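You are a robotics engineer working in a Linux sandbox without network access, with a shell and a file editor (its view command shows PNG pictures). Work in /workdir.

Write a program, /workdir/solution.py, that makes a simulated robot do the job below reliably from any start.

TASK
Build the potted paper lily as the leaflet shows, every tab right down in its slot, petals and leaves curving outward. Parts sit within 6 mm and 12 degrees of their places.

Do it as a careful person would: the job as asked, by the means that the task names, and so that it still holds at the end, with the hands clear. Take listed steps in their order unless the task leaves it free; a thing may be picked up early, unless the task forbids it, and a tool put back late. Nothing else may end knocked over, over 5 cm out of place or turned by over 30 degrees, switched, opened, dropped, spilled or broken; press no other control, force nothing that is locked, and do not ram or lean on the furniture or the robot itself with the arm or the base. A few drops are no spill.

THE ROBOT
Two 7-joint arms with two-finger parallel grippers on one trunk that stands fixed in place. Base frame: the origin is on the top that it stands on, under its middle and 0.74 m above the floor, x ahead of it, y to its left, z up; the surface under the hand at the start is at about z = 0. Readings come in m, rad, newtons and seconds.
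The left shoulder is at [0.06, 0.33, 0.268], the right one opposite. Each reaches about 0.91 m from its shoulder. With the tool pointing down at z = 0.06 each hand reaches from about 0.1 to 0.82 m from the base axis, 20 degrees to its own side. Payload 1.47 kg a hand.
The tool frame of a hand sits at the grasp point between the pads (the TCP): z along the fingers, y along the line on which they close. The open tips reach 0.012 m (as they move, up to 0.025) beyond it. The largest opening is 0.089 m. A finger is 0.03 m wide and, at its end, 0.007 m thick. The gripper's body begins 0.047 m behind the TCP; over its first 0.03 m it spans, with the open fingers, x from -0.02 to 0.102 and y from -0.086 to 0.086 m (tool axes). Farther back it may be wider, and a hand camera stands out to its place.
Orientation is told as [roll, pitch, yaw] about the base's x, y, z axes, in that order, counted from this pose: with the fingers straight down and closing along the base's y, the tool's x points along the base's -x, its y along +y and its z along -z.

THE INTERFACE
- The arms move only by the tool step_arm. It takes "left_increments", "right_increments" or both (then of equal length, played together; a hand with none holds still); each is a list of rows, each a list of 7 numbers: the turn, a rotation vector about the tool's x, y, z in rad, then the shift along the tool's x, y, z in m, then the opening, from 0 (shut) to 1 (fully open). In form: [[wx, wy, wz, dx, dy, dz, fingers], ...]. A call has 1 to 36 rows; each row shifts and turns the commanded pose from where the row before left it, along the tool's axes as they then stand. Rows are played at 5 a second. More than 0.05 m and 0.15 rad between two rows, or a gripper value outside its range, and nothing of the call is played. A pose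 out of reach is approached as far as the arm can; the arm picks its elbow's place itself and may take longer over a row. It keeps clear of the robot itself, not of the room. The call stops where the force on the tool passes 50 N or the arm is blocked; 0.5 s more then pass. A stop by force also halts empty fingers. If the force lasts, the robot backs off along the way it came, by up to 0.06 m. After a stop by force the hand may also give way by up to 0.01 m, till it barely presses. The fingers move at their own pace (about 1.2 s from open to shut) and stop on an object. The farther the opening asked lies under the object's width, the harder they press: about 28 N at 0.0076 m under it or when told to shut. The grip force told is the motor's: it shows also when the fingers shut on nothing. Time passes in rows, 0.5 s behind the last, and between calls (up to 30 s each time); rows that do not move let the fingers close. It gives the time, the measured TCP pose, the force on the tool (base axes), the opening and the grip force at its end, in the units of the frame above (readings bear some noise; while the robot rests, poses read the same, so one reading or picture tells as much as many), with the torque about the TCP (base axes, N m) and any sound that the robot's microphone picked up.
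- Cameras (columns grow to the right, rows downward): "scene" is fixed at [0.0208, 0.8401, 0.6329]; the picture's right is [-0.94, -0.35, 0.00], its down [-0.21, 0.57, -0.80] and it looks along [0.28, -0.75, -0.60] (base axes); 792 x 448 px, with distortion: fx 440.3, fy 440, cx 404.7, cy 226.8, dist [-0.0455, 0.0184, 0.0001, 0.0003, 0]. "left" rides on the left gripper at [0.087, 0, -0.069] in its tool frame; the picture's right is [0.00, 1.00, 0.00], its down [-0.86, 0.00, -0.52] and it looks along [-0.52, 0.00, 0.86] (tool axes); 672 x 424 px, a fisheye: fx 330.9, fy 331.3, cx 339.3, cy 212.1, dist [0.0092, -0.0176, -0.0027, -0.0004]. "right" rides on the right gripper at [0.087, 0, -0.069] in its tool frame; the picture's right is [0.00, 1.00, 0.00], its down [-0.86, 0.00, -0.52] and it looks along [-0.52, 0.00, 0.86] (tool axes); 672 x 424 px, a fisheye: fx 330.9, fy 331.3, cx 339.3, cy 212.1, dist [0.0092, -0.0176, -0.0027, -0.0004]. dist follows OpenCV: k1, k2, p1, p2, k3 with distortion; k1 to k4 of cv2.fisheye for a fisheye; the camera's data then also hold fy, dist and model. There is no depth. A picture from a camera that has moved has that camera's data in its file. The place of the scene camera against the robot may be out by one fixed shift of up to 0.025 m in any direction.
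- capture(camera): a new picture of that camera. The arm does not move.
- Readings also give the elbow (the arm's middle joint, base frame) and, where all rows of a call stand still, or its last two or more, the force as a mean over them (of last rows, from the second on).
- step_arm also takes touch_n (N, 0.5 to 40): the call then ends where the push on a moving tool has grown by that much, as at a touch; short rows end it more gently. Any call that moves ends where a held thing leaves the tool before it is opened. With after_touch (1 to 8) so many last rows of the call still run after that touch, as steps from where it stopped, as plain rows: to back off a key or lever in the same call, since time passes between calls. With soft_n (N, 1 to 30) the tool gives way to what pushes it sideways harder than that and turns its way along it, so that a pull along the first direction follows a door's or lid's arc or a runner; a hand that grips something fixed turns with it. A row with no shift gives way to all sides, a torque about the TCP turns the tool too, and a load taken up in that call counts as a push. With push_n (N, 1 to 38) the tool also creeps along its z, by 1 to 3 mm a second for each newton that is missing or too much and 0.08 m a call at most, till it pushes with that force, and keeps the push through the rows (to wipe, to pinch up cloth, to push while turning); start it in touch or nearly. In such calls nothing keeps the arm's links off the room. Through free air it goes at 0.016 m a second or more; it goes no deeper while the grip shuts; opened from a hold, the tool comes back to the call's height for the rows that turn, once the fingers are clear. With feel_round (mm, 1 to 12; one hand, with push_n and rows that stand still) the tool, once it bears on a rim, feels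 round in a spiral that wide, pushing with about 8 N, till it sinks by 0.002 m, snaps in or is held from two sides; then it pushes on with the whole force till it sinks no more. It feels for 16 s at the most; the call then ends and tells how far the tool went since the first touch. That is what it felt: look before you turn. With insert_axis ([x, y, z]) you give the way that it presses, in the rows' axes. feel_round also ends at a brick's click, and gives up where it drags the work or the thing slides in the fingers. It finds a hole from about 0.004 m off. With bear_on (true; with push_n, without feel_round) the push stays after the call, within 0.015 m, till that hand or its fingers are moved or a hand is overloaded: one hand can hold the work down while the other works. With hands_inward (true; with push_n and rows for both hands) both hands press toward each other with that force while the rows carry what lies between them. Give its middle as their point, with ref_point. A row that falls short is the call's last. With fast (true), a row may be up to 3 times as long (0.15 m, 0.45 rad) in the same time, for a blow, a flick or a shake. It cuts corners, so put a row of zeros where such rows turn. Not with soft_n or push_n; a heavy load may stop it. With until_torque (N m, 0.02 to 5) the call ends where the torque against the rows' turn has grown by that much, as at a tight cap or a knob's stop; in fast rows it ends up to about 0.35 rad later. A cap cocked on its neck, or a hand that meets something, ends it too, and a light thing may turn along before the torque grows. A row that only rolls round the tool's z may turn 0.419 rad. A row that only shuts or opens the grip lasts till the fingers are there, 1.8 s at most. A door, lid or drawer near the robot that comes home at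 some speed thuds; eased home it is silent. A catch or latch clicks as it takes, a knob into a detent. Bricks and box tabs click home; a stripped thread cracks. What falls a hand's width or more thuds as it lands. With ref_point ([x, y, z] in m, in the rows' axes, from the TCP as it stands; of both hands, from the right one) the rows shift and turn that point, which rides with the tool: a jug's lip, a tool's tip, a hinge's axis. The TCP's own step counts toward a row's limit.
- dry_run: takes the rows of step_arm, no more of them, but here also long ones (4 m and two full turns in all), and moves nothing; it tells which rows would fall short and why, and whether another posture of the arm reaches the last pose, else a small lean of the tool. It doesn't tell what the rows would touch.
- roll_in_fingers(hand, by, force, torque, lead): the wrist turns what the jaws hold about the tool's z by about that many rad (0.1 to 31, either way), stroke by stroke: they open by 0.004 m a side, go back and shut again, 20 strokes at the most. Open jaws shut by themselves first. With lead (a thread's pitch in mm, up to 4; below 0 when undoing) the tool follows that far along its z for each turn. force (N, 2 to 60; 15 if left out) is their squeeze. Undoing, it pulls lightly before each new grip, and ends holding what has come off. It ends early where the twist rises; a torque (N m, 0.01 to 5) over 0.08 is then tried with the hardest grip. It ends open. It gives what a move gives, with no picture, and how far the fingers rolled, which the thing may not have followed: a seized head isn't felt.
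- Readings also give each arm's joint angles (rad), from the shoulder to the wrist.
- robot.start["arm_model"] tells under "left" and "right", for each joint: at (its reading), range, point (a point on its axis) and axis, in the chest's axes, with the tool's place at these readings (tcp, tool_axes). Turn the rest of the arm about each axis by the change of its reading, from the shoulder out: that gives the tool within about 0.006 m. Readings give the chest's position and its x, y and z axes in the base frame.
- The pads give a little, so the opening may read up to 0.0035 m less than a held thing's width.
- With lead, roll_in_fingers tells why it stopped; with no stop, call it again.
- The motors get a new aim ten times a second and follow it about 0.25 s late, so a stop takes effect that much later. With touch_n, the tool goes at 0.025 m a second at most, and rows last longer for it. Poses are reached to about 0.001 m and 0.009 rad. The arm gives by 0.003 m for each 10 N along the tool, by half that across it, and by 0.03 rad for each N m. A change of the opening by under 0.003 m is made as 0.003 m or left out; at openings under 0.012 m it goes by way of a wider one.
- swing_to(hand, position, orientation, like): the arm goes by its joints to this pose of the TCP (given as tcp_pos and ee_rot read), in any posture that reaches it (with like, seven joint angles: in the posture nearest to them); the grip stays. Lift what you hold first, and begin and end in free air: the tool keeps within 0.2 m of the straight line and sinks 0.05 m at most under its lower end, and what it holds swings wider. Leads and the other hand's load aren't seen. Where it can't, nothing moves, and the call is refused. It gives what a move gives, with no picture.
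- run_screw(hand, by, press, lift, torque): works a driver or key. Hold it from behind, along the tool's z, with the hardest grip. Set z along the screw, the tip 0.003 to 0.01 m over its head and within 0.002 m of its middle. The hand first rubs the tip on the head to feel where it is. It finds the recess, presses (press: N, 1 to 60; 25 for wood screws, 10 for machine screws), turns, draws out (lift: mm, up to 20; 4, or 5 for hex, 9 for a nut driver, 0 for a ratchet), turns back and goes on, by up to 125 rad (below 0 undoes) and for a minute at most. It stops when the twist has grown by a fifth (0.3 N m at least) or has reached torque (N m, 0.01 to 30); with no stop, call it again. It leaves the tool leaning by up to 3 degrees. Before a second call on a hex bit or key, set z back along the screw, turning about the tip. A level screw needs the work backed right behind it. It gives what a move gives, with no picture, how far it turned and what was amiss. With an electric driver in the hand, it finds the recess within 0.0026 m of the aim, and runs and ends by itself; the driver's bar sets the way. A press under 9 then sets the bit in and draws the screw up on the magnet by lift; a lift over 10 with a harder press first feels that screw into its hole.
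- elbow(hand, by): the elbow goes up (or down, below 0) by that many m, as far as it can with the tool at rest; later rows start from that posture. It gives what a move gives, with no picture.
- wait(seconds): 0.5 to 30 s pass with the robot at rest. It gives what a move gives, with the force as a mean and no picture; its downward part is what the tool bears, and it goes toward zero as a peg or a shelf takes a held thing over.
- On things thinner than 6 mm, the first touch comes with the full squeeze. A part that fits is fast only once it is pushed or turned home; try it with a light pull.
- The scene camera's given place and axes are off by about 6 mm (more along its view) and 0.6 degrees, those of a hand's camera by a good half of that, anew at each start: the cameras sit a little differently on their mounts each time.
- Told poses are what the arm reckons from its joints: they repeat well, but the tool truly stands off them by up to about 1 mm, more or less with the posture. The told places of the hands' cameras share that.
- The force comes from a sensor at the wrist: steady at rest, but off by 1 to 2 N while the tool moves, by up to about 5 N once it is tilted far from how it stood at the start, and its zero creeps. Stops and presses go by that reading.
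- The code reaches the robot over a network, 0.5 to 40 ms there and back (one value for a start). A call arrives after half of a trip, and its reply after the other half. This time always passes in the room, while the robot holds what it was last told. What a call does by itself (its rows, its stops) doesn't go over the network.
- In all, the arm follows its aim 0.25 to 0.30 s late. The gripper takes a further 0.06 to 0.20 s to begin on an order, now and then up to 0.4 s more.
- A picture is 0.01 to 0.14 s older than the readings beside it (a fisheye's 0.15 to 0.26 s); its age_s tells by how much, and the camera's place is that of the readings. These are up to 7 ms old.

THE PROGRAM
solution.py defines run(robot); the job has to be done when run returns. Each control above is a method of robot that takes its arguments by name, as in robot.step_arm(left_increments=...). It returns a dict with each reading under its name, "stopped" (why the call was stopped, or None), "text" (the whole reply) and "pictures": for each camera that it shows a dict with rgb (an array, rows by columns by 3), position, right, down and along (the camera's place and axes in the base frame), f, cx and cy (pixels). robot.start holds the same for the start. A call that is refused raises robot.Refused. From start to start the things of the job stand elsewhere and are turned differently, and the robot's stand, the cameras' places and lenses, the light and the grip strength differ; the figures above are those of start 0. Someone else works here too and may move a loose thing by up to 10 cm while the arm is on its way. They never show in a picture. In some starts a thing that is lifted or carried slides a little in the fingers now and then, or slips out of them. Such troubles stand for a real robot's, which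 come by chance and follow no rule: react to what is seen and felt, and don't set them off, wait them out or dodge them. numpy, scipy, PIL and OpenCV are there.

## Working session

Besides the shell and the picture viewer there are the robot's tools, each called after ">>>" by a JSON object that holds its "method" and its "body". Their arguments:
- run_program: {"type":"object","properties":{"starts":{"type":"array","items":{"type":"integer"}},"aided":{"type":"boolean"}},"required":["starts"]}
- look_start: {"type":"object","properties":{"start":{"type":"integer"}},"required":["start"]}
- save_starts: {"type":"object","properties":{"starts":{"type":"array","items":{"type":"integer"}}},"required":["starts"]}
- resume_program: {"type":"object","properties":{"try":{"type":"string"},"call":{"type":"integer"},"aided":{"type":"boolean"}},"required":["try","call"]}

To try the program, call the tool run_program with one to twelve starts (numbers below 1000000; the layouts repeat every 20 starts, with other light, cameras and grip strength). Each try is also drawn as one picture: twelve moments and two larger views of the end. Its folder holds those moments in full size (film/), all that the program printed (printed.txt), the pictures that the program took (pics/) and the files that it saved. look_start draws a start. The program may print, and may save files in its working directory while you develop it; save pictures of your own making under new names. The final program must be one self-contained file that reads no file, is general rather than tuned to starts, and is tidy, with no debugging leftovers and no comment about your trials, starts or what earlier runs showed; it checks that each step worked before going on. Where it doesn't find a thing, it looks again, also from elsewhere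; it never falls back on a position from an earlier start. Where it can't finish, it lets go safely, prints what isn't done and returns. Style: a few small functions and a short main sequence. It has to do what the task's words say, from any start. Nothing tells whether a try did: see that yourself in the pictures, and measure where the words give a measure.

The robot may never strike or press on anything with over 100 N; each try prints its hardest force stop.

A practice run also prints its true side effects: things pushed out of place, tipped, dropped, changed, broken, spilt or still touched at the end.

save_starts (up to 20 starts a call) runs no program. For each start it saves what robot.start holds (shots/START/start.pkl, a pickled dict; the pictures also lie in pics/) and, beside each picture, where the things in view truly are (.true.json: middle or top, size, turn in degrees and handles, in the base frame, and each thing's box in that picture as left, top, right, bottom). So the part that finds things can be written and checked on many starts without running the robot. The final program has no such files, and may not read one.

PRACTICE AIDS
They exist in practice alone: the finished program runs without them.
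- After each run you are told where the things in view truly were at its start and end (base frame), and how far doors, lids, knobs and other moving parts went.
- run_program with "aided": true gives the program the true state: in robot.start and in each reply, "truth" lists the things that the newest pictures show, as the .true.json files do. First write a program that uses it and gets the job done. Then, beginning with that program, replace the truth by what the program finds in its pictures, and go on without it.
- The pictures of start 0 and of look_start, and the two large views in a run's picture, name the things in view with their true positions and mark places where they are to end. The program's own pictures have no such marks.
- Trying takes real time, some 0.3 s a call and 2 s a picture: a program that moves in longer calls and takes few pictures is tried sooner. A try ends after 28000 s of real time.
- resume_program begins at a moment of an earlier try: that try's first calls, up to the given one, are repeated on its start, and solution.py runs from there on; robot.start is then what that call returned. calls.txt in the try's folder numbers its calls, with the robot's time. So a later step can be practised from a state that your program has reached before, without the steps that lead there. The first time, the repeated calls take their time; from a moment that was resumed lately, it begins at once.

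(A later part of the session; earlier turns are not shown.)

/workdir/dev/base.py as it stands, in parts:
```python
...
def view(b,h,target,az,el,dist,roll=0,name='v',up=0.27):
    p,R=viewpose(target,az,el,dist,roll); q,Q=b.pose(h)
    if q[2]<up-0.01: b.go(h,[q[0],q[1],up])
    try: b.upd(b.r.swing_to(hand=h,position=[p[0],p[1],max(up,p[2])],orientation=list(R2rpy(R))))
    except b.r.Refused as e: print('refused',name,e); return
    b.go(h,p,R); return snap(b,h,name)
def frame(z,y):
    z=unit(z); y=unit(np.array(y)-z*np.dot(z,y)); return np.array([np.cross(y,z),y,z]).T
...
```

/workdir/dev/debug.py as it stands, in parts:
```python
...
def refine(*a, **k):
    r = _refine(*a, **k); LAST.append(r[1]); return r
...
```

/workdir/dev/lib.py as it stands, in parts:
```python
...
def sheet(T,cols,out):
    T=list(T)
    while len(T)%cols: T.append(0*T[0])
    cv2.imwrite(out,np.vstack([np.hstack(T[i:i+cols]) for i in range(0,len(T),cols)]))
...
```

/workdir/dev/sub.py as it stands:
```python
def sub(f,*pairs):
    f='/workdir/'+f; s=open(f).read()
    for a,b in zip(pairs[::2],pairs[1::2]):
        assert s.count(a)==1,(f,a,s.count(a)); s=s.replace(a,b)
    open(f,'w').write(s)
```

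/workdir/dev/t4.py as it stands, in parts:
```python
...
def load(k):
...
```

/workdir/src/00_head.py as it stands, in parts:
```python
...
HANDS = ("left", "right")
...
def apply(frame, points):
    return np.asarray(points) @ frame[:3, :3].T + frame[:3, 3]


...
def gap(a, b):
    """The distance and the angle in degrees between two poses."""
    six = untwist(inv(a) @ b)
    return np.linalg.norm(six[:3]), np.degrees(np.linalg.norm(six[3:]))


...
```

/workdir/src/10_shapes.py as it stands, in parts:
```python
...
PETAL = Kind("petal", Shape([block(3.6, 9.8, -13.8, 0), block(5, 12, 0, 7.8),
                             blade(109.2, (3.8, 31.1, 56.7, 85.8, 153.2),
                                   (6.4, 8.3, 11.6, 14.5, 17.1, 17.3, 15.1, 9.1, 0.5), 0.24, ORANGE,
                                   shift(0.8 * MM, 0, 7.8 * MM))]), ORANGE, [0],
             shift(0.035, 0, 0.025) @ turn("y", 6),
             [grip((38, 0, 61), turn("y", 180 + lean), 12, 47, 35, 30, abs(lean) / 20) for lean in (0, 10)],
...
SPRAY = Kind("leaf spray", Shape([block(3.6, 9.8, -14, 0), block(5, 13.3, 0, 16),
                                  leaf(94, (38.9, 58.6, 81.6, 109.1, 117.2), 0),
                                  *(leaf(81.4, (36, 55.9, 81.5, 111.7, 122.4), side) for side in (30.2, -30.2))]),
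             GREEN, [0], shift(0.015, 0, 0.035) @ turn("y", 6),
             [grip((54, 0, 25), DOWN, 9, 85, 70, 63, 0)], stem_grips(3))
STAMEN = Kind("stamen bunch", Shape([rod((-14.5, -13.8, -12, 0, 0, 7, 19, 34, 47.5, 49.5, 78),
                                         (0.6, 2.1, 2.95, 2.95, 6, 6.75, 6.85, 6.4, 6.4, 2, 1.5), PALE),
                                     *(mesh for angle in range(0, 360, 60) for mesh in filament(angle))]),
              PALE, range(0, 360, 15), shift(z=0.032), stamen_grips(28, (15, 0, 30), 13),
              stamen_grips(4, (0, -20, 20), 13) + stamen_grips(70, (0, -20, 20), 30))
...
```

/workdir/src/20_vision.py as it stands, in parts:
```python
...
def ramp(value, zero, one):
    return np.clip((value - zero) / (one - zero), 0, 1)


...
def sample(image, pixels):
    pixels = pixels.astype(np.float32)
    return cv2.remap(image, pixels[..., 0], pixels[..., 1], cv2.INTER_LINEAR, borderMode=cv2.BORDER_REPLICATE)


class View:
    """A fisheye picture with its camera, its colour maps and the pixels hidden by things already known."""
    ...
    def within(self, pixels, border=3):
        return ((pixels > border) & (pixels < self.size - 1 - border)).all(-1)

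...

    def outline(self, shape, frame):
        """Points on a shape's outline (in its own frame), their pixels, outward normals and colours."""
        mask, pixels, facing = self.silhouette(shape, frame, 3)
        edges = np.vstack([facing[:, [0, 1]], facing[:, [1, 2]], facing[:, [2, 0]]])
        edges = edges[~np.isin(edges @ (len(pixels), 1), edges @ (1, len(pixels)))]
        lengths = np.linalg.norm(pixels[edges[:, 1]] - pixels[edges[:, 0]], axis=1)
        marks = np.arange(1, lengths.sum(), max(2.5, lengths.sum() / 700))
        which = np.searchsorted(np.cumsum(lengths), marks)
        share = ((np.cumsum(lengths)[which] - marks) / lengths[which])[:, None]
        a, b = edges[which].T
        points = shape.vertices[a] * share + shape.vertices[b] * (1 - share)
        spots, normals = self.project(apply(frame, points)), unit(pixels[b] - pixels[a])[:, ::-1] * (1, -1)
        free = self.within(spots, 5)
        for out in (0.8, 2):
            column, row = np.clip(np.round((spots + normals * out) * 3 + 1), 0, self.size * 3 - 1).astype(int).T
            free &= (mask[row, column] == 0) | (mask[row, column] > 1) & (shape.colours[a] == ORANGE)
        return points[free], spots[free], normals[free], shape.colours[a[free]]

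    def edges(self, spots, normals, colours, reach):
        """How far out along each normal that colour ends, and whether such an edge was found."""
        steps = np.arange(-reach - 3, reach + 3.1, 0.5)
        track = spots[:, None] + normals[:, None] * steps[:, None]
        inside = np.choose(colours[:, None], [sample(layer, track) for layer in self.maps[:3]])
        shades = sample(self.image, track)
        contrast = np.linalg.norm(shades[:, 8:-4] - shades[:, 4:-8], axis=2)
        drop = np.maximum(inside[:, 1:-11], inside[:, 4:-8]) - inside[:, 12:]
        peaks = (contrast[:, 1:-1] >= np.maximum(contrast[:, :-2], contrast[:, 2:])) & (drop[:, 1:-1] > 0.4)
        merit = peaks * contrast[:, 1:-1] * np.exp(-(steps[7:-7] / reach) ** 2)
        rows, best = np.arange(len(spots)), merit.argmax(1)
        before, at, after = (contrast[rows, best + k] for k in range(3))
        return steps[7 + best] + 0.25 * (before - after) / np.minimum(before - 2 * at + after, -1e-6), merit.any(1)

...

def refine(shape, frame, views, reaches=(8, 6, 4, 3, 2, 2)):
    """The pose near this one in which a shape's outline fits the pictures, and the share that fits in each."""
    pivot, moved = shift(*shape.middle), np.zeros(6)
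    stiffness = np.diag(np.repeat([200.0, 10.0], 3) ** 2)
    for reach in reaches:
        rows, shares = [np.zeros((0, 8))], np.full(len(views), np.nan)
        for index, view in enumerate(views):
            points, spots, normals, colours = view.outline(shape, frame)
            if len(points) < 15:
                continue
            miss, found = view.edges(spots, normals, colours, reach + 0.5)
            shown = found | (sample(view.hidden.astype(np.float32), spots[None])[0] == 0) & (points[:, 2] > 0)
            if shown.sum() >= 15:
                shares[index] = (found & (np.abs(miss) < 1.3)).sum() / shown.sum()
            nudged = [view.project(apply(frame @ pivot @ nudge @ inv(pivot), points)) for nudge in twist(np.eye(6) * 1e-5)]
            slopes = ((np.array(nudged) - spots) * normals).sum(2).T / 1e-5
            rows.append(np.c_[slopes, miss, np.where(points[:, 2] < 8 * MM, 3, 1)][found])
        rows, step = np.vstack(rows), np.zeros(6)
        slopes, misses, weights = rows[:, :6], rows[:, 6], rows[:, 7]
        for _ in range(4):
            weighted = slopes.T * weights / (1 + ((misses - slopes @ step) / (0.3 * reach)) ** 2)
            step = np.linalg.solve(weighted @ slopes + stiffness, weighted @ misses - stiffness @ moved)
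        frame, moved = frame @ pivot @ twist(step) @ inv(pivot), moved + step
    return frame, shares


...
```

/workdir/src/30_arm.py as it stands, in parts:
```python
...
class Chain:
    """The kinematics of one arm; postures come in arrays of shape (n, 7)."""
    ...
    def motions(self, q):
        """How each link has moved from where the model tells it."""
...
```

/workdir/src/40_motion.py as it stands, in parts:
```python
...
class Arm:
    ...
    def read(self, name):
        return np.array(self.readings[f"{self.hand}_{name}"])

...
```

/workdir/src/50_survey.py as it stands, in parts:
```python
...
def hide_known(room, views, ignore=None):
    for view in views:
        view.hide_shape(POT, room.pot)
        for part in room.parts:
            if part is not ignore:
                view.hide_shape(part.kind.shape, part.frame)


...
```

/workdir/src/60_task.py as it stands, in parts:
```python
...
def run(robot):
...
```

```bash
cd /workdir && cat dev/e8.py dev/rec.py dev/t4.py dev/sub.py; cat runs/016_start18/printed.txt | cut -c1-200 | head -90
```

```text
MODEL = {'arm_model': {'left': {'at': [0.85207, -0.06667, 0.11118, 1.67936, 0.00716, 1.52891, -2.17852], 'range': [[-3.05433, 3.05433], [-2.02458, 2.05949], [-3.05433, 3.05433], [-0.05236, 3.15905], [-3.05433, 3.05433], [-1.65806, 3.10669], [-3.05433, 3.05433]], 'point': [[0.06, 0.33, 0.0], [0.06, 0.33, 0.0], [0.0471, 0.3447, 0.2924], [0.077, 0.3017, 0.2959], [0.2739, 0.0178, 0.3588], [0.2739, 0.0178, 0.3588], [0.3173, -0.0445, 0.2618]], 'axis': [[0.0, 0.0, -1.0], [0.7526, 0.6584, 0.0], [0.0439, -0.0502, -0.9978], [0.8209, 0.571, 0.0074], [-0.5708, 0.82, 0.0423], [0.8208, 0.5713, 0.0002], [0.0001, -0.0005, 1.0]], 'slides': [False, False, False, False, False, False, False], 'tcp': [0.3173, -0.0444,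 0.112], 'tool_axes': [[-1.0, -0.0004, 0.0001], [-0.0004, 1.0, 0.0005], [-0.0001, 0.0005, -1.0]]}, 'right': {'at': [-0.80669, -0.76201, 0.33598, 2.2246, 0.23021, 1.64742, 2.60054], 'range': [[-3.05433, 3.05433], [-2.02458, 2.05949], [-3.05433, 3.05433], [-0.05236, 3.15905], [-3.05433, 3.05433], [-1.65806, 3.10669], [-3.05433, 3.05433]], 'point': [[0.06, -0.33, 0.0], [0.06, -0.33, 0.0], [-0.0799, -0.184, 0.212], [-0.0426, -0.1979, 0.2462], [0.2542, -0.3556, 0.3479], [0.2542, -0.3556, 0.3479], [0.3194, -0.3948, 0.251]], 'axis': [[0.0, 0.0, 1.0], [0.722, 0.6919, 0.0], [-0.4776, 0.4984, 0.7235], [0.5166, 0.8254, -0.2276], [0.8546, -0.5135, 0.0773], [0.5151, 0.8572, -0.0001], [0.0007, -0.0005, -1.0]], 'slides': [False, False, False, False, False, False, False], 'tcp': [0.3195, -0.3949, 0.1012], 'tool_axes': [[-1.0, 0.0, -0.0007], [0.0, 1.0, -0.0005], [0.0007, -0.0005, -1.0]]}}, 'chest position': [0.0, -0.0, 0.2679], 'chest axes': [[1.0, 0.0004, 0.0], [-0.0004, 1.0, 0.0], [0.0, 0.0, 1.0]]}
def _run(robot):
    start = dict(robot.start, **MODEL)
    room, readings = Room(), dict(robot.start); robot.start = start
    arms = left, right = [Arm(robot, readings, room, hand) for hand in HANDS]
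    left.other, right.other = right, left
    g = np.random.default_rng(3)
    room.distance = lambda p, ignore=None: np.min([p[..., 2] - 0.15, np.maximum(p[..., 2] - 0.27, 0.52 - p[..., 0]), 0.68 - p[..., 0], 0.8 + p[..., 1]], 0)
    arm = right; home = np.array([0.53, -0.65, -0.63, 1.96, 1.75, -0.67, 0.84])
    def tr(q):
        try: arm.hop(np.array(q), None); return True
        except Refusal: return False
    left.swing(np.array([-0.57, -0.48, -0.32, 2.03, -0.14, 1.57, 0.71])); arm.swing(home)
    for phase in range(2):
        log('PHASE', phase); g = np.random.default_rng(3)
        T = [[0.08, -0.63, -0.56, 2.15, 1.1, -0.06, 0.53], [0.22, -0.57, -0.4, 2.25, 1.05, 0.1, 0.78], [-0.01, -0.52, -0.47, 1.88, 0.88, 0.41, 0.68]]
        T += [home + np.eye(7)[j] * d for j, d in ((5, .3), (5, .6), (5, 1), (5, 1.5), (4, -.4), (4, -.8), (4, -1.4), (4, .6), (6, 1), (6, -1), (0, -.5), (2, .6))]
        T += [home + g.normal((0, .2, .2, 0, -.5, .7, 0), (.2, .1, .2, .15, .6, .6, .6)) for _ in range(25)]
        for q in T:
            ok = tr(q); d = np.abs(arm.posture - q).max(); back = tr(home) if ok else None
            log('TEST', np.round(q, 2), ok, back, round(d, 2) if ok else '')
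            if ok and not back:
                for k in range(8):
                    if tr(home + g.normal(0, .1, 7)) and tr(home): break
        if phase == 0: arm.jaws(0)
from lib import *
def records(path):
    f=open(path+'/rec.pkl','rb'); out=[]
    while True:
        try: out.append(pickle.load(f))
        except EOFError: break
    for x in out:
        if isinstance(x,dict):
            for p in (x.get('pictures') or {}).values(): p['rgb']=cv2.imdecode(p['rgb'],1)
    return out[0], list(zip(out[1::2],out[2::2]))
from rec import *
K={k.name:k for k in (PETAL,SPRAY,STAMEN)}
def load(k):
    d=glob.glob(f'../runs/01[01]_start{k}')[0]; pot,board,parts,rests,mounts=pickle.load(open(d+'/room.pkl','rb'))
    s,R=records(d); views=[]
    class F: start=s
    rd=dict(s); room=Room(); arms=L,Rr=[Arm(F,rd,room,h) for h in HANDS]; L.other,Rr.other=Rr,L
    room.pot,room.board=pot,board
    for a,m,r in zip(arms,mounts,rests): a.mount,a.rest=m,r
    for (name,kw),r in R:
        if isinstance(r,str): continue
        rd.update(r)
        if name=='capture':
            a=arms[HANDS.index(kw['camera'])]; a.call=lambda *x,**k: r
            views.append(a.snap())
    return room,views[1:],[Part(K[n],f) for n,f in parts],s['truth'],arms
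if __name__=='__main__':
    _r=recognise; T=[]
    def recognise(shape,views,place,like=None):
        f,sh=_r(shape,views,place,like); print(len(views),place,sh,apply(f,shape.middle))
        if np.nanmin(np.r_[sh,1])<.6 or np.nanmedian(sh)<.7: T.extend([tile(v,shape,f,220) for v in views]+[np.zeros((220,220,3),np.uint8)]*(4-len(views)))
        return f,sh
    import lib; lib.recognise=recognise
    for k in map(int,sys.argv[1:]):
        room,views,parts,truth,arms=load(k); print(k); find_parts(room,views)
    sheet(T,8,'../view/a.png')
def sub(f,*pairs):
    f='/workdir/'+f; s=open(f).read()
    for a,b in zip(pairs[::2],pairs[1::2]):
        assert s.count(a)==1,(f,a,s.count(a)); s=s.replace(a,b)
    open(f,'w').write(s)
real 211
```

```bash
cd /workdir/dev && cat lib.py t18.py t14.py
```

```text
import sys,glob,pickle,os,json,time; sys.path.insert(0,'/workdir/dev')
for f in sorted(glob.glob('/workdir/src/*.py')): exec(compile(open(f).read(),f,'exec'))
np.set_printoptions(precision=3,suppress=True,linewidth=170)
def sheet(T,cols,out):
    T=list(T)
    while len(T)%cols: T.append(0*T[0])
    cv2.imwrite(out,np.vstack([np.hstack(T[i:i+cols]) for i in range(0,len(T),cols)]))
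def tile(view,shape,frame,size=320,gam=.7,marks=()):
    p=view.outline(shape,frame)[1]
    if len(p)<2: return np.zeros((size,size,3),np.uint8)
    q=np.vstack([p]+[np.atleast_2d(m) for m in marks])
    m=(q.min(0)+q.max(0))/2; z=size/((q.max(0)-q.min(0)).max()+20); A=np.array([[z,0,size/2-z*m[0]],[0,z,size/2-z*m[1]]])
    im=cv2.warpAffine((255*(view.image[:,:,::-1]/255.)**gam).astype(np.uint8),A,(size,size),flags=cv2.INTER_CUBIC)
    for u in p*z+A[:,2]: cv2.circle(im,tuple(np.round(u).astype(int)),1,(255,255,0),-1)
    for m in marks:
        for u in np.atleast_2d(m)*z+A[:,2]: cv2.circle(im,tuple(np.round(u).astype(int)),1,(255,0,255),-1)
    return im
CAL0=np.load('/workdir/dev/cal0.npy')
def old(f):
    d=pickle.load(open('/workdir/runs/'+f+'.pkl','rb')); h,p=list(d['pictures'].items())[0]
    v=View(p,twist(CAL0[:6] if h=='left' else CAL0[6:12])); v.d=d; return v
def fit_model(make,x,sig,items,poses,reaches,hold=None,free_shift=2.5):
    x0=x.copy(); P0=np.array(poses); dp=np.zeros((len(poses),6)); sh=np.zeros((len(items),2)); bias=np.zeros(1)
    for reach in reaches:
        S=make(x); obs=[]; tree=None
        for n,(v,k) in enumerate(items):
            pts,spots,nrm,col=v.outline(S,P0[k]@twist(dp[k])); d,ok=v.edges(spots+sh[n],nrm,col,reach+.5)
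            dist,idx=cKDTree(S.vertices).query(pts,2); w=dist[:,::-1]/dist.sum(1,keepdims=True); rest=pts-(S.vertices[idx]*w[...,None]).sum(1)
            obs.append((idx[ok],w[ok],rest[ok],nrm[ok],(spots+sh[n]+nrm*d[:,None])[ok]))
        def res(y):
            V=make(y[:len(x)],True); D=y[len(x):len(x)+dp.size].reshape(-1,6); H=y[len(x)+dp.size:-1].reshape(-1,2); out=[]
            for n,((v,k),(idx,w,rest,nrm,q)) in enumerate(zip(items,obs)):
                out.append(((v.project(apply(P0[k]@twist(D[k]),(V[idx]*w[...,None]).sum(1)+rest))+H[n]-q)*nrm).sum(1)+0*y[-1])
            return np.concatenate(out+[y[-1:]*100,np.tile((y[:len(x)]-x0)/sig*.3,3),np.tile(H.ravel()/free_shift*1,8),np.tile((D*(hold if hold is not None else 1e-3)).ravel(),30)])
        s=least_squares(res,np.r_[x,dp.ravel(),sh.ravel(),bias],x_scale='jac',loss="soft_l1",f_scale=max(.5,reach/4),max_nfev=12)
        x=s.x[:len(x)]; dp=s.x[len(x):len(x)+dp.size].reshape(-1,6); sh=s.x[len(x)+dp.size:-1].reshape(-1,2); bias=s.x[-1:]
    n=sum(len(o[0]) for o in obs); print('points',n,'median',np.median(np.abs(s.fun[:n])),'bias',bias,'shifts',sh.ravel().round(1))
    return x,[P0[k]@twist(dp[k]) for k in range(len(P0))],sh
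def maker(f):
    def make(x,quick=False): return np.vstack([m[0] for m in f(x)]) if quick else Shape(f(x))
    return make
from rec import *
np.set_printoptions(precision=2,suppress=True,linewidth=220)
out=[]
for d in ['../runs/014_start18']+glob.glob('../runs/012*')+glob.glob('../runs/009*'):
    s,R=records(d); rd=dict(s); s0=pickle.load(open('../runs/012_start18/rec.pkl','rb')) if '014' in d else s; C={h:Chain(s0,h) for h in HANDS}
    for i,((name,kw),r) in enumerate(R):
        bad=isinstance(r,str)
        if '014' in d and name=='step_arm': break
        if name=='swing_to' and rd[kw['hand']+'_grasp_force']>2:
            h=kw['hand']; q0=np.array(rd[h+'_joint angles']); q1=np.array(kw['like']); c=C[h]; u=np.linspace(0,1,15)
            T=c.tool_pose(q0+u[:,None]*(q1-q0)); six=untwist(inv(T[0])@T[-1]); S=T[0]@twist(np.outer(u,six))
            dev=max(gap(a,b)[1] for a,b in zip(T,S)); dp=np.linalg.norm(T[:,:3,3]-S[:,:3,3],axis=1).max()
            q=q0[None]; jump=0
            for t in (T[0]@twist(np.outer(np.linspace(0,1,25),six))):
                qn,ok=c.solve(t[None],q,0,6); jump=max(jump,np.abs(qn-q).max()); q=qn
            tilt=np.degrees(np.arccos(np.clip(T[:,2,:3]@T[0,2,:3],-1,1)))
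            out.append([bad,dev,dp*100,gap(T[0],T[-1])[1],tilt.max()-tilt[-1],jump,np.abs(q[0]-q1).max(),np.abs(q1-q0).max(),0 if bad else r['clock']-rd['clock'],q0[5],q1[5]])
        if not bad: rd.update(r)
A=np.array(out); np.save('/tmp/l.npy',A); print('bad dev dp rot overtilt jump endmiss dq t q6 q6')
print(A[A[:,0]==1]); G=A[A[:,0]==0]; print(len(G)); print(G[np.argsort(-G[:,6])[:14]]); print(G.max(0))
from rec import *
import glob
np.set_printoptions(precision=2,suppress=True,linewidth=200)
tot=np.zeros(4)
for d in glob.glob('../runs/013_*'):
    s,R=records(d); rd=dict(s); c=Chain(s,'left'); i=0; prev=False
    for i,((name,kw),r) in enumerate(R):
        bad=isinstance(r,str)
        if kw['hand']=='left':
            q0=np.array(rd['left_joint angles']); q1=np.array(kw['like']); T=c.tool_pose(np.array([q0,q1]))
            if bad and not prev: print(q0,q1,T[0,:3,3],T[1,:3,3],np.array(gap(*T)),[isinstance(x[1],str) for x in R[i+1:i+3]],r[:22])
            if not bad:
                tot+=(1,q0[5]<0<q1[5],q1[5]<0,abs(q1[5])<.15)
                dq=np.abs(np.array(r['left_joint angles'])-q1).max()
                if dq>.25: print('   far',q0,q1,np.array(r['left_joint angles']))
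        if not bad: rd.update(r)
        prev=bad
print(tot)
```

```bash
cd /workdir/dev && export OMP_NUM_THREADS=1 && cat > t20.py <<'E'
from lib import *
np.set_printoptions(precision=2,suppress=True,linewidth=220)
def recs(path):
    f=open(path+'/rec.pkl','rb'); out=[]
    while True:
        try: out.append(pickle.load(f))
        except EOFError: break
    return out[0], list(zip(out[1::2],out[2::2]))
rows=[]
for d in sorted(glob.glob('../runs/0[01]*')):
    if not os.path.exists(d+'/rec.pkl') or d[8:11] in('014','015','016'): continue
    try: s,R=recs(d)
    except Exception: continue
    if 'arm_model' not in s: continue
    rd=dict(s); C={h:Chain(s,h) for h in HANDS}
    for (name,kw),r in R:
        bad=isinstance(r,str)
        if name=='swing_to' and 'like' in kw:
            h=kw['hand']; c=C[h]; q=np.array(kw['like']); M=c.motions(q[None])[0]
            el=apply(M[3],c.points[3]); wr=apply(M[5],c.points[5])
            rows.append([int(d[8:11]),bad,rd[h+'_grasp_force']>2,0 if bad else np.abs(np.array(r[h+'_joint angles'])-q).max(),el[0],wr[0],*q])
        if not bad: rd.update(r)
A=np.array(rows); print(len(A)); far=A[A[:,3]>.2]; print(far[np.argsort(far[:,4])])
for lo,hi in ((-1,-.16),(-.16,-.14),(-.14,-.12),(-.12,-.1),(-.1,-.05),(-.05,1)):
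    B=A[(A[:,4]>lo)&(A[:,4]<=hi)&(A[:,2]==0)]; print('elbow',lo,hi,len(B),int(B[:,1].sum()),int((B[:,3]>.2).sum()))
for lo,hi in ((-1,0),(0,.05),(.05,.08),(.08,.12),(.12,.16),(.16,1)):
    B=A[(A[:,5]>lo)&(A[:,5]<=hi)&(A[:,2]==0)&(A[:,4]>-.12)]; print('wrist',lo,hi,len(B),int(B[:,1].sum()),int((B[:,3]>.2).sum()))
E
python3 t20.py
```

```text
2183
[[13.    0.    0.    1.61 -0.21 -0.29 -0.15 -1.34  0.15  1.31  0.96 -0.26 -1.43]
 [13.    0.    0.    1.9  -0.21 -0.23 -0.12 -1.3   0.17  1.43  0.7  -0.03 -2.08]
 [13.    0.    0.    1.79 -0.2  -0.02  0.12 -1.27  0.03  2.04 -0.67  0.21 -0.37]
 [13.    0.    0.    0.48 -0.19 -0.01  0.16 -1.15  0.63  2.14 -0.36  1.01 -0.27]
 [13.    0.    0.    0.61 -0.19 -0.28 -0.36 -1.1  -1.1   1.65 -1.7   0.47 -0.54]
 [13.    0.    0.    0.71 -0.19  0.03  0.04 -1.12  0.85  2.23 -0.71  0.53  0.15]
 [13.    0.    0.    1.06 -0.18 -0.22 -0.55 -1.32 -0.29  1.6   1.36  0.83 -1.06]
 [13.    0.    0.    1.41 -0.17  0.01 -0.34 -1.05 -0.55  2.16  0.16 -0.3   1.22]
 [13.    0.    0.    0.8  -0.17  0.08  0.1  -1.05 -0.28  2.06 -0.69 -0.28 -0.95]
 [13.    0.    0.    0.6  -0.17  0.06 -0.32 -1.13  0.28  1.99 -1.25  0.18  0.53]
 [13.    0.    0.    0.84 -0.16 -0.05  0.02 -1.01  0.04  1.54 -0.41  0.04 -0.75]
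 [13.    0.    0.    2.03 -0.16  0.14 -0.01 -1.    0.09  2.26  0.86  0.71 -0.29]
 [13.    0.    0.    2.12 -0.15  0.08 -0.3  -1.02 -0.09  2.06  0.44  0.58  0.35]
 [13.    0.    0.    0.56 -0.15 -0.08 -0.51 -0.9  -1.11  2.36  1.09  1.23 -0.17]
 [13.    0.    0.    0.66 -0.15  0.14 -0.06 -0.92 -0.47  2.3  -0.98 -0.22  0.26]
 [13.    0.    0.    1.1  -0.14  0.1  -0.19 -0.89 -0.64  2.3   0.63 -0.17 -0.51]
 [13.    0.    0.    0.56 -0.14 -0.08 -0.56 -1.   -0.55  1.88 -1.78 -0.03  0.8 ]
 [13.    0.    0.    0.96 -0.14  0.12 -0.13 -0.92  0.5   1.98 -0.41 -0.31 -1.53]
 [13.    0.    0.    1.29 -0.13  0.04  0.59 -1.12 -0.25  1.8  -0.01  2.16 -1.39]
 [13.    0.    0.    2.03 -0.13  0.12  0.7  -1.36 -0.68  2.06 -0.07 -0.15  0.18]
 [13.    0.    0.    1.52 -0.13  0.13  0.06 -0.86 -0.58  2.06 -0.28 -0.57 -1.25]
 [13.    0.    0.    0.8  -0.13  0.07  0.21 -0.88 -0.4   1.68  1.45  0.11 -0.31]
 [13.    0.    0.    1.15 -0.12  0.13  0.27 -0.85  0.04  1.93 -1.58  0.12  0.49]
 [13.    0.    0.    3.11 -0.12  0.15  0.59 -1.01 -0.17  2.19  0.95  1.47 -1.08]
 [13.    0.    0.    0.56 -0.1   0.19  0.18 -0.75  0.27  2.09 -0.82 -1.3   0.5 ]
 [13.    0.    0.    0.31 -0.07  0.28  0.08 -0.64 -0.04  2.44 -2.08 -0.19 -0.04]
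 [13.    0.    0.    2.64 -0.05  0.25  0.35 -0.6  -0.18  1.86 -0.14  0.88  0.03]
 [13.    0.    0.    0.5  -0.04  0.24  0.38 -0.54 -0.02  1.77  1.38  0.56 -2.57]
 [13.    0.    0.    3.03 -0.04  0.31  0.29 -0.52 -0.15  2.29 -0.29 -0.95  0.01]
 [13.    0.    0.    0.65 -0.02  0.13  1.02 -0.72 -0.06  1.71  1.75 -0.93 -1.64]
 [13.    0.    0.    2.01  0.03  0.38 -0.22 -0.29  0.23  2.13  2.33  1.73 -1.91]
 [12.    0.    1.    0.27  0.09  0.39  0.27 -0.05  0.29  1.79 -0.13  1.47 -2.15]
 [13.    0.    0.    0.26  0.1   0.45 -0.34 -0.06  0.27  1.79 -1.47  1.8  -0.2 ]
 [12.    0.    0.    0.38  0.11  0.41  0.15  0.    0.36  1.57  0.08  1.53 -1.21]]
elbow -1 -0.16 74 0 11
elbow -0.16 -0.14 48 0 6
elbow -0.14 -0.12 122 0 6
elbow -0.12 -0.1 124 4 2
elbow -0.1 -0.05 366 6 2
elbow -0.05 1 1273 24 6
wrist -1 0 36 6 0
wrist 0 0.05 23 0 0
wrist 0.05 0.08 68 1 0
wrist 0.08 0.12 67 1 0
wrist 0.12 0.16 117 2 2
wrist 0.16 1 1452 24 8
```

```bash
cd /workdir/dev && export OMP_NUM_THREADS=1 && cat > replay.py <<'E'
"""Replays a recorded run with its own source, and dumps the refit cases."""
import sys,pickle,os,warnings,glob; warnings.simplefilter('ignore')
d=sys.argv[1]
for f in sorted(glob.glob('/workdir/src/*.py')): exec(compile(open(f).read(),f,'exec'))
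def log(*a): pass
f=open(d+'/rec.pkl','rb'); start=pickle.load(f)
def dec(x):
    if isinstance(x,dict):
        for p in (x.get('pictures') or {}).values(): p['png']=p['rgb']; p['rgb']=cv2.imdecode(p['rgb'],1)
    return x
class Mock:
    class Refused(Exception): pass
    start=dec(start); n=0; truth=[]
    def __getattr__(s,name):
        def g(**kw):
            s.n+=1; n,k=pickle.load(f); r=dec(pickle.load(f))
            assert n==name,(s.n,n,name)
            if 'like' in k: assert np.allclose(k['like'],kw['like'],atol=1e-3),(s.n,k,kw)
            if isinstance(r,str): raise s.Refused(r)
            s.truth=r.get('truth',s.truth); return r
        return g
M=Mock(); out=open(d+'/refits.pkl','wb')
_vi=View.__init__
def vi(s,p,m): _vi(s,p,m); s.raw=({k:v for k,v in p.items() if k!='rgb'},m)
View.__init__=vi
_refit=refit
def refit(room,part,views):
    hide_known(room,views,part)
    pickle.dump(dict(kind=part.kind.name,prior=part.frame,views=[(*v.raw,np.packbits(v.hidden)) for v in views],truth=M.truth,n=M.n,pot=room.pot,who=sys._getframe(1).f_code.co_name),out); out.flush()
    _refit(room,part,views)
run(M); print('done',M.n)
E
(for k in 0 5; do timeout 560 python3 replay.py ../runs/012_start$k > /tmp/rp$k.txt 2>&1 & done; wait); tail -n3 /tmp/rp0.txt /tmp/rp5.txt | cut -c1-300; ls -la ../runs/012_start*/refits.pkl
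```

```text
==> /tmp/rp0.txt <==
The lily is built.
done 448

==> /tmp/rp5.txt <==
petal at 240 degrees: the petal is not where it should be
The lily is built.
done 632
-rw-r--r-- 1 agent agent 15878658 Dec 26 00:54 ../runs/012_start0/refits.pkl
-rw-r--r-- 1 agent agent 19567612 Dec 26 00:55 ../runs/012_start5/refits.pkl
```

```bash
cd /workdir/dev && export OMP_NUM_THREADS=1 && (for k in 11 18; do timeout 560 python3 replay.py ../runs/012_start$k > /tmp/rp$k.txt 2>&1 & done; wait); tail -n2 /tmp/rp11.txt /tmp/rp18.txt | cut -c1-300
cat > cases.py <<'E'
from lib import *
K={k.name:k for k in (PETAL,SPRAY,STAMEN)}
def cases(pattern='../runs/*/refits.pkl'):
    for fn in sorted(glob.glob(pattern)):
        f=open(fn,'rb')
        while True:
            try: c=pickle.load(f)
            except EOFError: break
            V=[]
            for p,m,h in c['views']:
                v=View(dict(p,rgb=cv2.imdecode(p['png'],1)),m); v.hidden=np.unpackbits(h)[:v.hidden.size].reshape(v.hidden.shape)>0; V.append(v)
            c['views']=V; c['kind']=K[c['kind']]; c['id']=fn.split('/')[-2].replace('_start','s')+'#%d'%c['n']
            yield c
def err(c,frame):
    k=c['kind']; v=k.shape.vertices; p=apply(frame,(v.min(0)+v.max(0))/2 if k is not STAMEN else (0,0,.0355))
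    T=[t for t in c['truth'] if k.name in t['name']]
    if not T: return np.full(4,np.nan)
    t=min(T,key=lambda t:np.linalg.norm(t['centre']-p))
    return np.r_[(p-t['centre'])*1000,np.degrees(np.arccos(frame[2,2]))-t['tilt']]
E
cat > t21.py <<'E'
from cases import *
np.set_printoptions(precision=2,suppress=True,linewidth=200)
for c in cases():
    s=c['kind'].shape; f,a=refine(s,c['prior'],c['views']); g,b=refine(s,f,c['views']); h,d=refine(s,g,c['views'])
    if np.nanmin(a)<.76 or gap(f,h)[0]>.0015: print(c['id'],c['who'],c['kind'].name[:5],a,b,d,err(c,f).round(1),err(c,h).round(1),round(gap(f,h)[0]*1000,1))
E
python3 t21.py
```

```text
==> /tmp/rp11.txt <==
The lily is built.
done 464

==> /tmp/rp18.txt <==
Not done: petal at 300 degrees
done 409
012s0#317 take_aim petal [0.72] [0.71] [0.72] [ 0.5 -0.3 -0.2 -0. ] [ 0.5 -0.3 -0.2 -0. ] 0.0
012s11#100 take_aim stame [0.7] [0.7] [0.7] [-2.7  0.3 -1.6  1.3] [-2.7  0.3 -1.7  1.3] 0.1
012s11#127 insert stame [0.74 0.72] [0.75 0.72] [0.73 0.72] [-3.   0.9 -1.2  0.8] [-3.   0.9 -1.1  0.9] 0.1
012s11#205 take_aim petal [0.73] [0.7] [0.71] [-0.2  0.7 -1.9 -0.5] [-0.4  0.6 -1.6  0.3] 1.0
012s11#316 take_aim petal [0.69] [0.67] [0.68] [-1.5 -0.7  0.2  0.2] [-1.6 -0.7  0.2  0.2] 0.0
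012s18#103 take_aim stame [0.75] [0.75] [0.75] [ 0.7 -0.8 -0.7  0.3] [ 0.8 -0.7 -0.8  0.3] 0.1
012s18#277 insert petal [0.77 0.55] [0.78 0.54] [0.78 0.55] [ 0.3  1.5 -0.5 -1.5] [ 0.4  1.7 -0.6 -1.2] 0.2
012s18#282 close_in petal [0.87] [0.84] [0.87] [-1.4  1.  -0.4 -1.7] [-0.4  0.9  0.3 -2. ] 1.6
012s18#308 take_aim petal [0.72] [0.71] [0.72] [-0.   0.5 -0.8  0.2] [-0.   0.5 -0.8  0.2] 0.0
012s18#384 close_in petal [0.8] [0.76] [0.78] [-0.5  1.  -0.3 -1.8] [-1.8 -1.4 -2.8 -2.1] 5.3
012s5#88 close_in stame [0.7] [0.71] [0.7] [ 0.5 -0.7 -0.8  0.5] [ 0.6 -0.7 -0.7  0.4] 0.1
012s5#100 take_aim stame [0.6] [0.59] [0.58] [-2.6  2.  -1.1  1.2] [-2.6  2.  -1.1  1.2] 0.1
012s5#130 close_in stame [0.69] [0.69] [0.7] [-0.3 -0.3 -1.9  0.8] [-0.3 -0.3 -1.7  0.8] 0.2
012s5#141 take_aim stame [0.68] [0.66] [0.67] [-0.9  0.9 -0.4 -0.3] [-0.9  0.9 -0.5 -0.3] 0.0
012s5#166 insert stame [0.76 0.77] [0.76 0.79] [0.76 0.77] [-1.7  1.3 -0.8  0.5] [-1.7  1.3 -0.8  0.5] 0.0
012s5#236 insert petal [0.84 0.56] [0.84 0.56] [0.86 0.54] [-0.6  0.3 -0.9 -2.6] [-0.6  0.2 -0.9 -2.6] 0.1
012s5#259 close_in petal [0.71] [0.71] [0.87] [ 7.7  1.7  3.  12. ] [ 0.4  1.4  0.7 -0.5] 10.2
012s5#268 take_aim petal [0.61] [0.68] [0.73] [ 3.2 -0.1  0.2 -3. ] [-1.1  0.6 -0.1  1.9] 3.9
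012s5#271 take_aim petal [0.6] [0.61] [0.58] [3.4 0.2 1.3 0.3] [3.6 0.1 1.2 0.3] 0.0
012s5#360 close_in petal [0.46] [0.94] [0.94] [  1.6  -6.9 -11.9  10.5] [-0.2 -0.1 -0.7 -0.5] 10.4
012s5#408 close_in petal [0.11] [0.15] [0.18] [  4.4 -58.7 -44.8  18. ] [  5.5 -63.5 -44.   36.2] 16.4
012s5#485 take_aim petal [0.67] [0.67] [0.67] [-0.2 -0.5 -0.7 -0.1] [-0.2 -0.5 -0.6 -0. ] 0.1
```

```bash
cd /workdir/dev && export OMP_NUM_THREADS=1 && cat >> cases.py <<'E'
def tile2(view,shape,frame,size=450,gam=.6):
    pts,p,n,col=view.outline(shape,frame); miss,found=view.edges(p,n,col,2.5)
    hid=sample(view.hidden.astype(np.float32),p[None])[0]>0
    m=(p.min(0)+p.max(0))/2; z=size/((p.max(0)-p.min(0)).max()+24); A=np.array([[z,0,size/2-z*m[0]],[0,z,size/2-z*m[1]]])
    im=cv2.warpAffine((255*(view.image[:,:,::-1]/255.)**gam).astype(np.uint8),A,(size,size),flags=cv2.INTER_CUBIC)
    for u,a,b,h,q in zip(p*z+A[:,2],miss,found,hid,pts): cv2.circle(im,tuple(np.round(u).astype(int)),1,(0,255,0) if b and abs(a)<1.3 else (0,255,255) if b else (255,255,255) if h or q[2]<0 else (255,0,255),-1)
    return im
E
cat > t22.py <<'E'
from cases import *
T=[]
for c in cases():
    if c['id'] in sys.argv[1:]:
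        s=c['kind'].shape; f,a=refine(s,c['prior'],c['views'])
        for v in c['views']:
            t=tile2(v,s,f); cv2.putText(t,c['id'],(4,16),0,.5,(255,255,255),1); T.append(t)
sheet(T,4,'../view/a.png')
E
python3 t22.py 012s5#236 012s18#277 012s5#271 012s5#100 012s11#316 012s5#485
```

```text
(no output)
```

View /workdir/view/a.png

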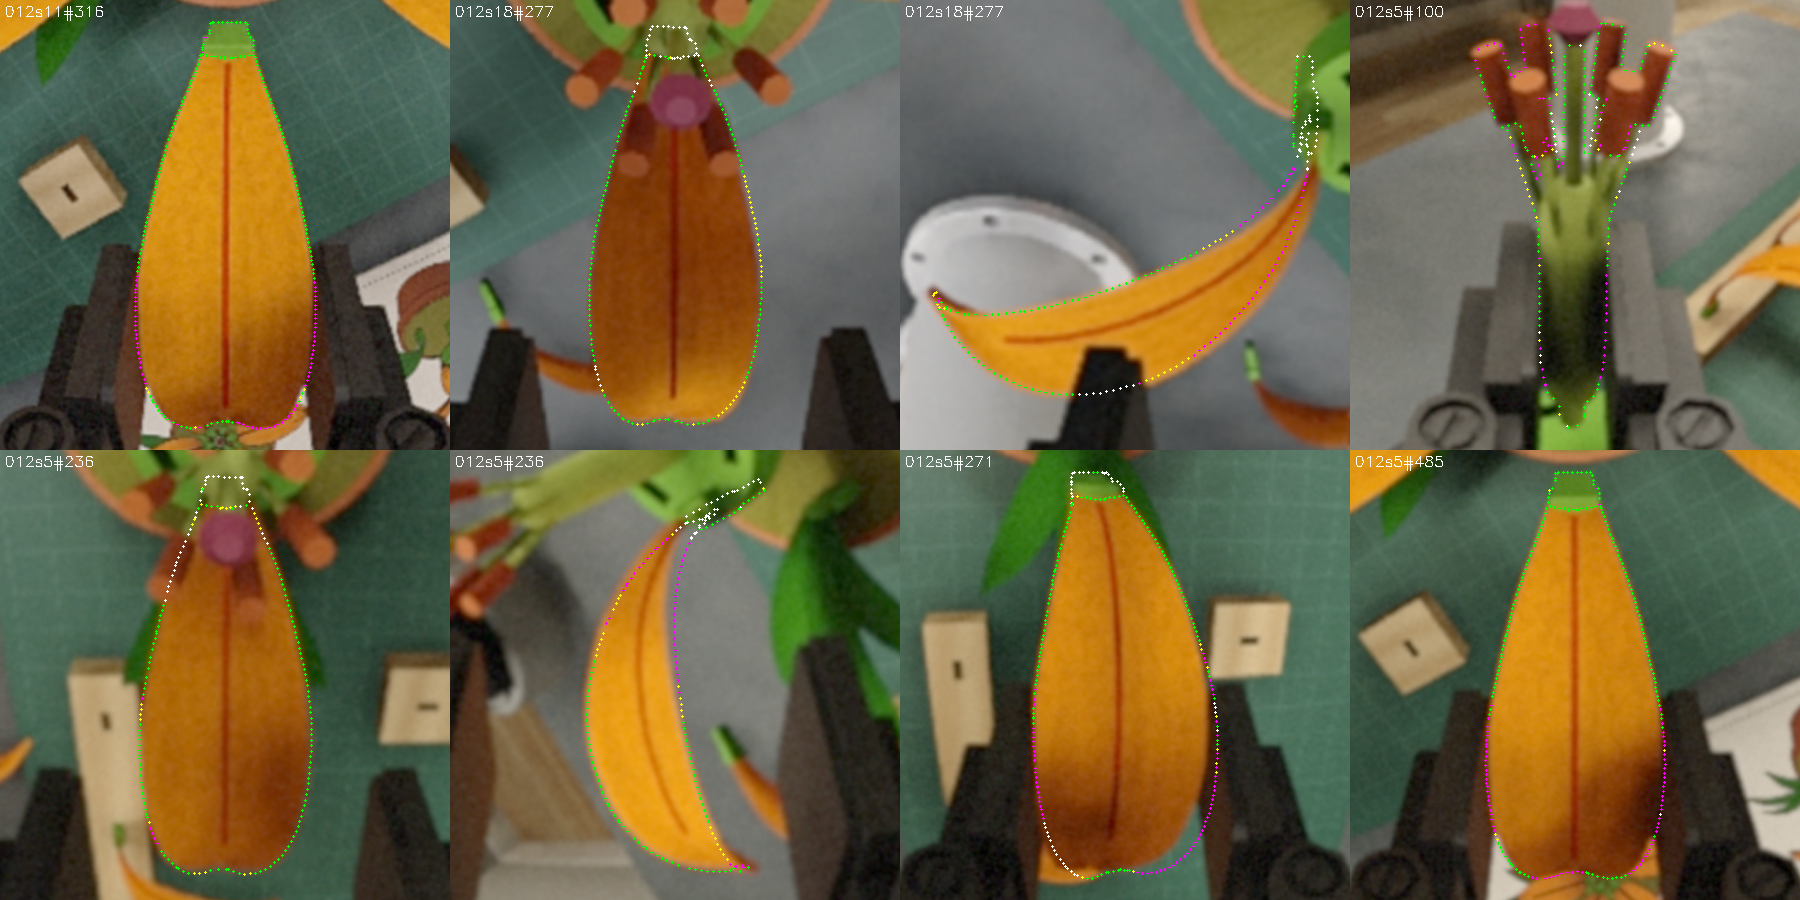

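```bash
cd /workdir/dev && export OMP_NUM_THREADS=1 && cp -r ../src /workdir/dev/src_012 && python3 - <<'E'
from sub import sub
sub('src/20_vision.py',
"""        drop = np.maximum(inside[:, 1:-11], inside[:, 4:-8]) - inside[:, 12:]
""","""        light = shades.sum(2) + 1
        beyond = inside[:, 12:] * ramp(np.maximum(light[:, 10:-2], light[:, 12:]) / light[:, 2:-10], 0.55, 0.85)
        drop = np.maximum(inside[:, 1:-11], inside[:, 4:-8]) - beyond
""",
'''def refine(shape, frame, views, reaches=(8, 6, 4, 3, 2, 2)):
    """The pose near this one in which a shape's outline fits the pictures, and the share that fits in each."""
''','''def refine(shape, frame, views, buried=-1.0):
    """The pose near this one in which a shape's outline fits the pictures, and the share that fits in each.

    Up to the height that is buried, the shape is left out.
    """
''',
"    for reach in reaches:\n","    for reach in (11, 8, 7, 6, 4, 3, 2, 2):\n",
"""            points, spots, normals, colours = view.outline(shape, frame)
""","""            points, spots, normals, colours = view.outline(shape, frame, buried)
""",
"    def outline(self, shape, frame):","    def outline(self, shape, frame, buried=-1.0):",
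"        free = self.within(spots, 5)\n","        free = self.within(spots, 5) & (points[:, 2] > buried)\n",
)
E
cat > t21.py <<'E'
from cases import *
np.set_printoptions(precision=2,suppress=True,linewidth=200)
S={}
for c in cases(*sys.argv[1:]):
    s=c['kind'].shape; b=(.008,) if c['who']=='insert' else (); f,a=refine(s,c['prior'],c['views'],*b); h,d=refine(s,f,c['views'],*b)
    S.setdefault((c['kind'].name,c['who']),[]).append(np.r_[np.nanmean(a),np.abs(err(c,f))])
    if np.nanmin(a)<.76 or gap(f,h)[0]>.0015: print(c['id'],c['who'],c['kind'].name[:5],a,d,err(c,f).round(1),err(c,h).round(1),round(gap(f,h)[0]*1000,1))
for k,v in sorted(S.items()): print(k,len(v),np.nanmedian(v,0),np.nanpercentile(v,90,0)[1:])
E
python3 t21.py
```

```text
012s11#100 take_aim stame [0.71] [0.71] [-2.6  0.3 -1.6  1.3] [-2.6  0.3 -1.6  1.3] 0.0
012s11#127 insert stame [0.73 0.73] [0.74 0.74] [-2.9  0.8 -1.2  0.5] [-2.9  0.8 -1.2  0.6] 0.1
012s11#347 close_in petal [0.74] [0.73] [ 2.1 -7.2 -7.8 -0.5] [  4.1 -10.5 -11.6  -0.7] 6.6
012s18#384 close_in petal [0.81] [0.8] [-0.5  1.1 -0.1 -1.8] [-0.7  0.2 -0.1 -1.6] 2.0
012s5#88 close_in stame [0.72] [0.72] [ 0.7 -0.7 -0.5  0.4] [ 0.7 -0.7 -0.6  0.4] 0.1
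012s5#100 take_aim stame [0.64] [0.64] [-2.5  1.8 -0.8  1.1] [-2.5  1.9 -0.9  1.1] 0.1
012s5#141 take_aim stame [0.67] [0.67] [-0.9  0.9 -0.4 -0.3] [-0.9  0.9 -0.5 -0.4] 0.0
012s5#166 insert stame [0.75 0.79] [0.76 0.77] [-1.7  1.4 -0.7  0.4] [-1.7  1.4 -0.7  0.3] 0.1
012s5#259 close_in petal [0.7] [0.72] [ 7.9  2.7  3.6 11.9] [ 6.7  2.3  3.4 10.3] 1.5
012s5#268 take_aim petal [0.73] [0.75] [-0.1  0.1 -1.4  0.5] [-0.1  0.1 -1.4  0.5] 0.3
012s5#303 close_in petal [0.78] [0.84] [-0.2  1.7 -1.1  0.7] [-0.7 -0.3 -0.7 -0.1] 3.0
012s5#360 close_in petal [0.01] [0.08] [ -2.6 -16.8 -14.7   8.2] [  0.5 -15.9 -16.6   7.7] 5.7
012s5#408 close_in petal [0.15] [0.16] [  3.5 -59.1 -44.9  30.9] [  5.2 -60.6 -43.7  31.4] 6.6
012s5#485 take_aim petal [0.75] [0.76] [-0.1 -0.4 -0.6  0. ] [-0.1 -0.4 -0.6  0.1] 0.0
('leaf spray', 'close_in') 4 [0.95 0.77 1.99 0.66 2.03] [0.96 2.44 1.45 2.15]
('leaf spray', 'insert') 4 [0.94 0.7  0.71 0.28 0.51] [0.88 1.24 0.52 0.84]
('leaf spray', 'take_aim') 4 [0.92 1.07 1.23 1.15 0.53] [1.28 1.59 1.49 1.02]
('petal', 'close_in') 43 [0.93 0.68 0.67 0.66 1.46] [2.05 2.72 2.88 2.93]
('petal', 'insert') 24 [0.95 0.81 0.49 0.31 0.32] [1.37 1.51 0.68 0.73]
('petal', 'take_aim') 26 [0.85 0.42 0.33 0.96 0.45] [1.09 0.74 1.7  0.95]
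('stamen bunch', 'close_in') 5 [0.81 0.38 0.58 0.77 0.73] [0.68 0.9  1.92 0.86]
('stamen bunch', 'insert') 4 [0.78 1.09 0.69 0.44 0.46] [2.51 1.2  1.06 0.5 ]
('stamen bunch', 'take_aim') 5 [0.71 1.02 0.88 0.82 0.82] [2.56 1.68 1.32 1.24]
```

```bash
cd /workdir/dev && export OMP_NUM_THREADS=1 && python3 t22.py 012s11#347 012s18#384 012s5#259 012s5#303 012s5#360 012s5#485 012s11#100 012s5#88
```

```text
(no output)
```

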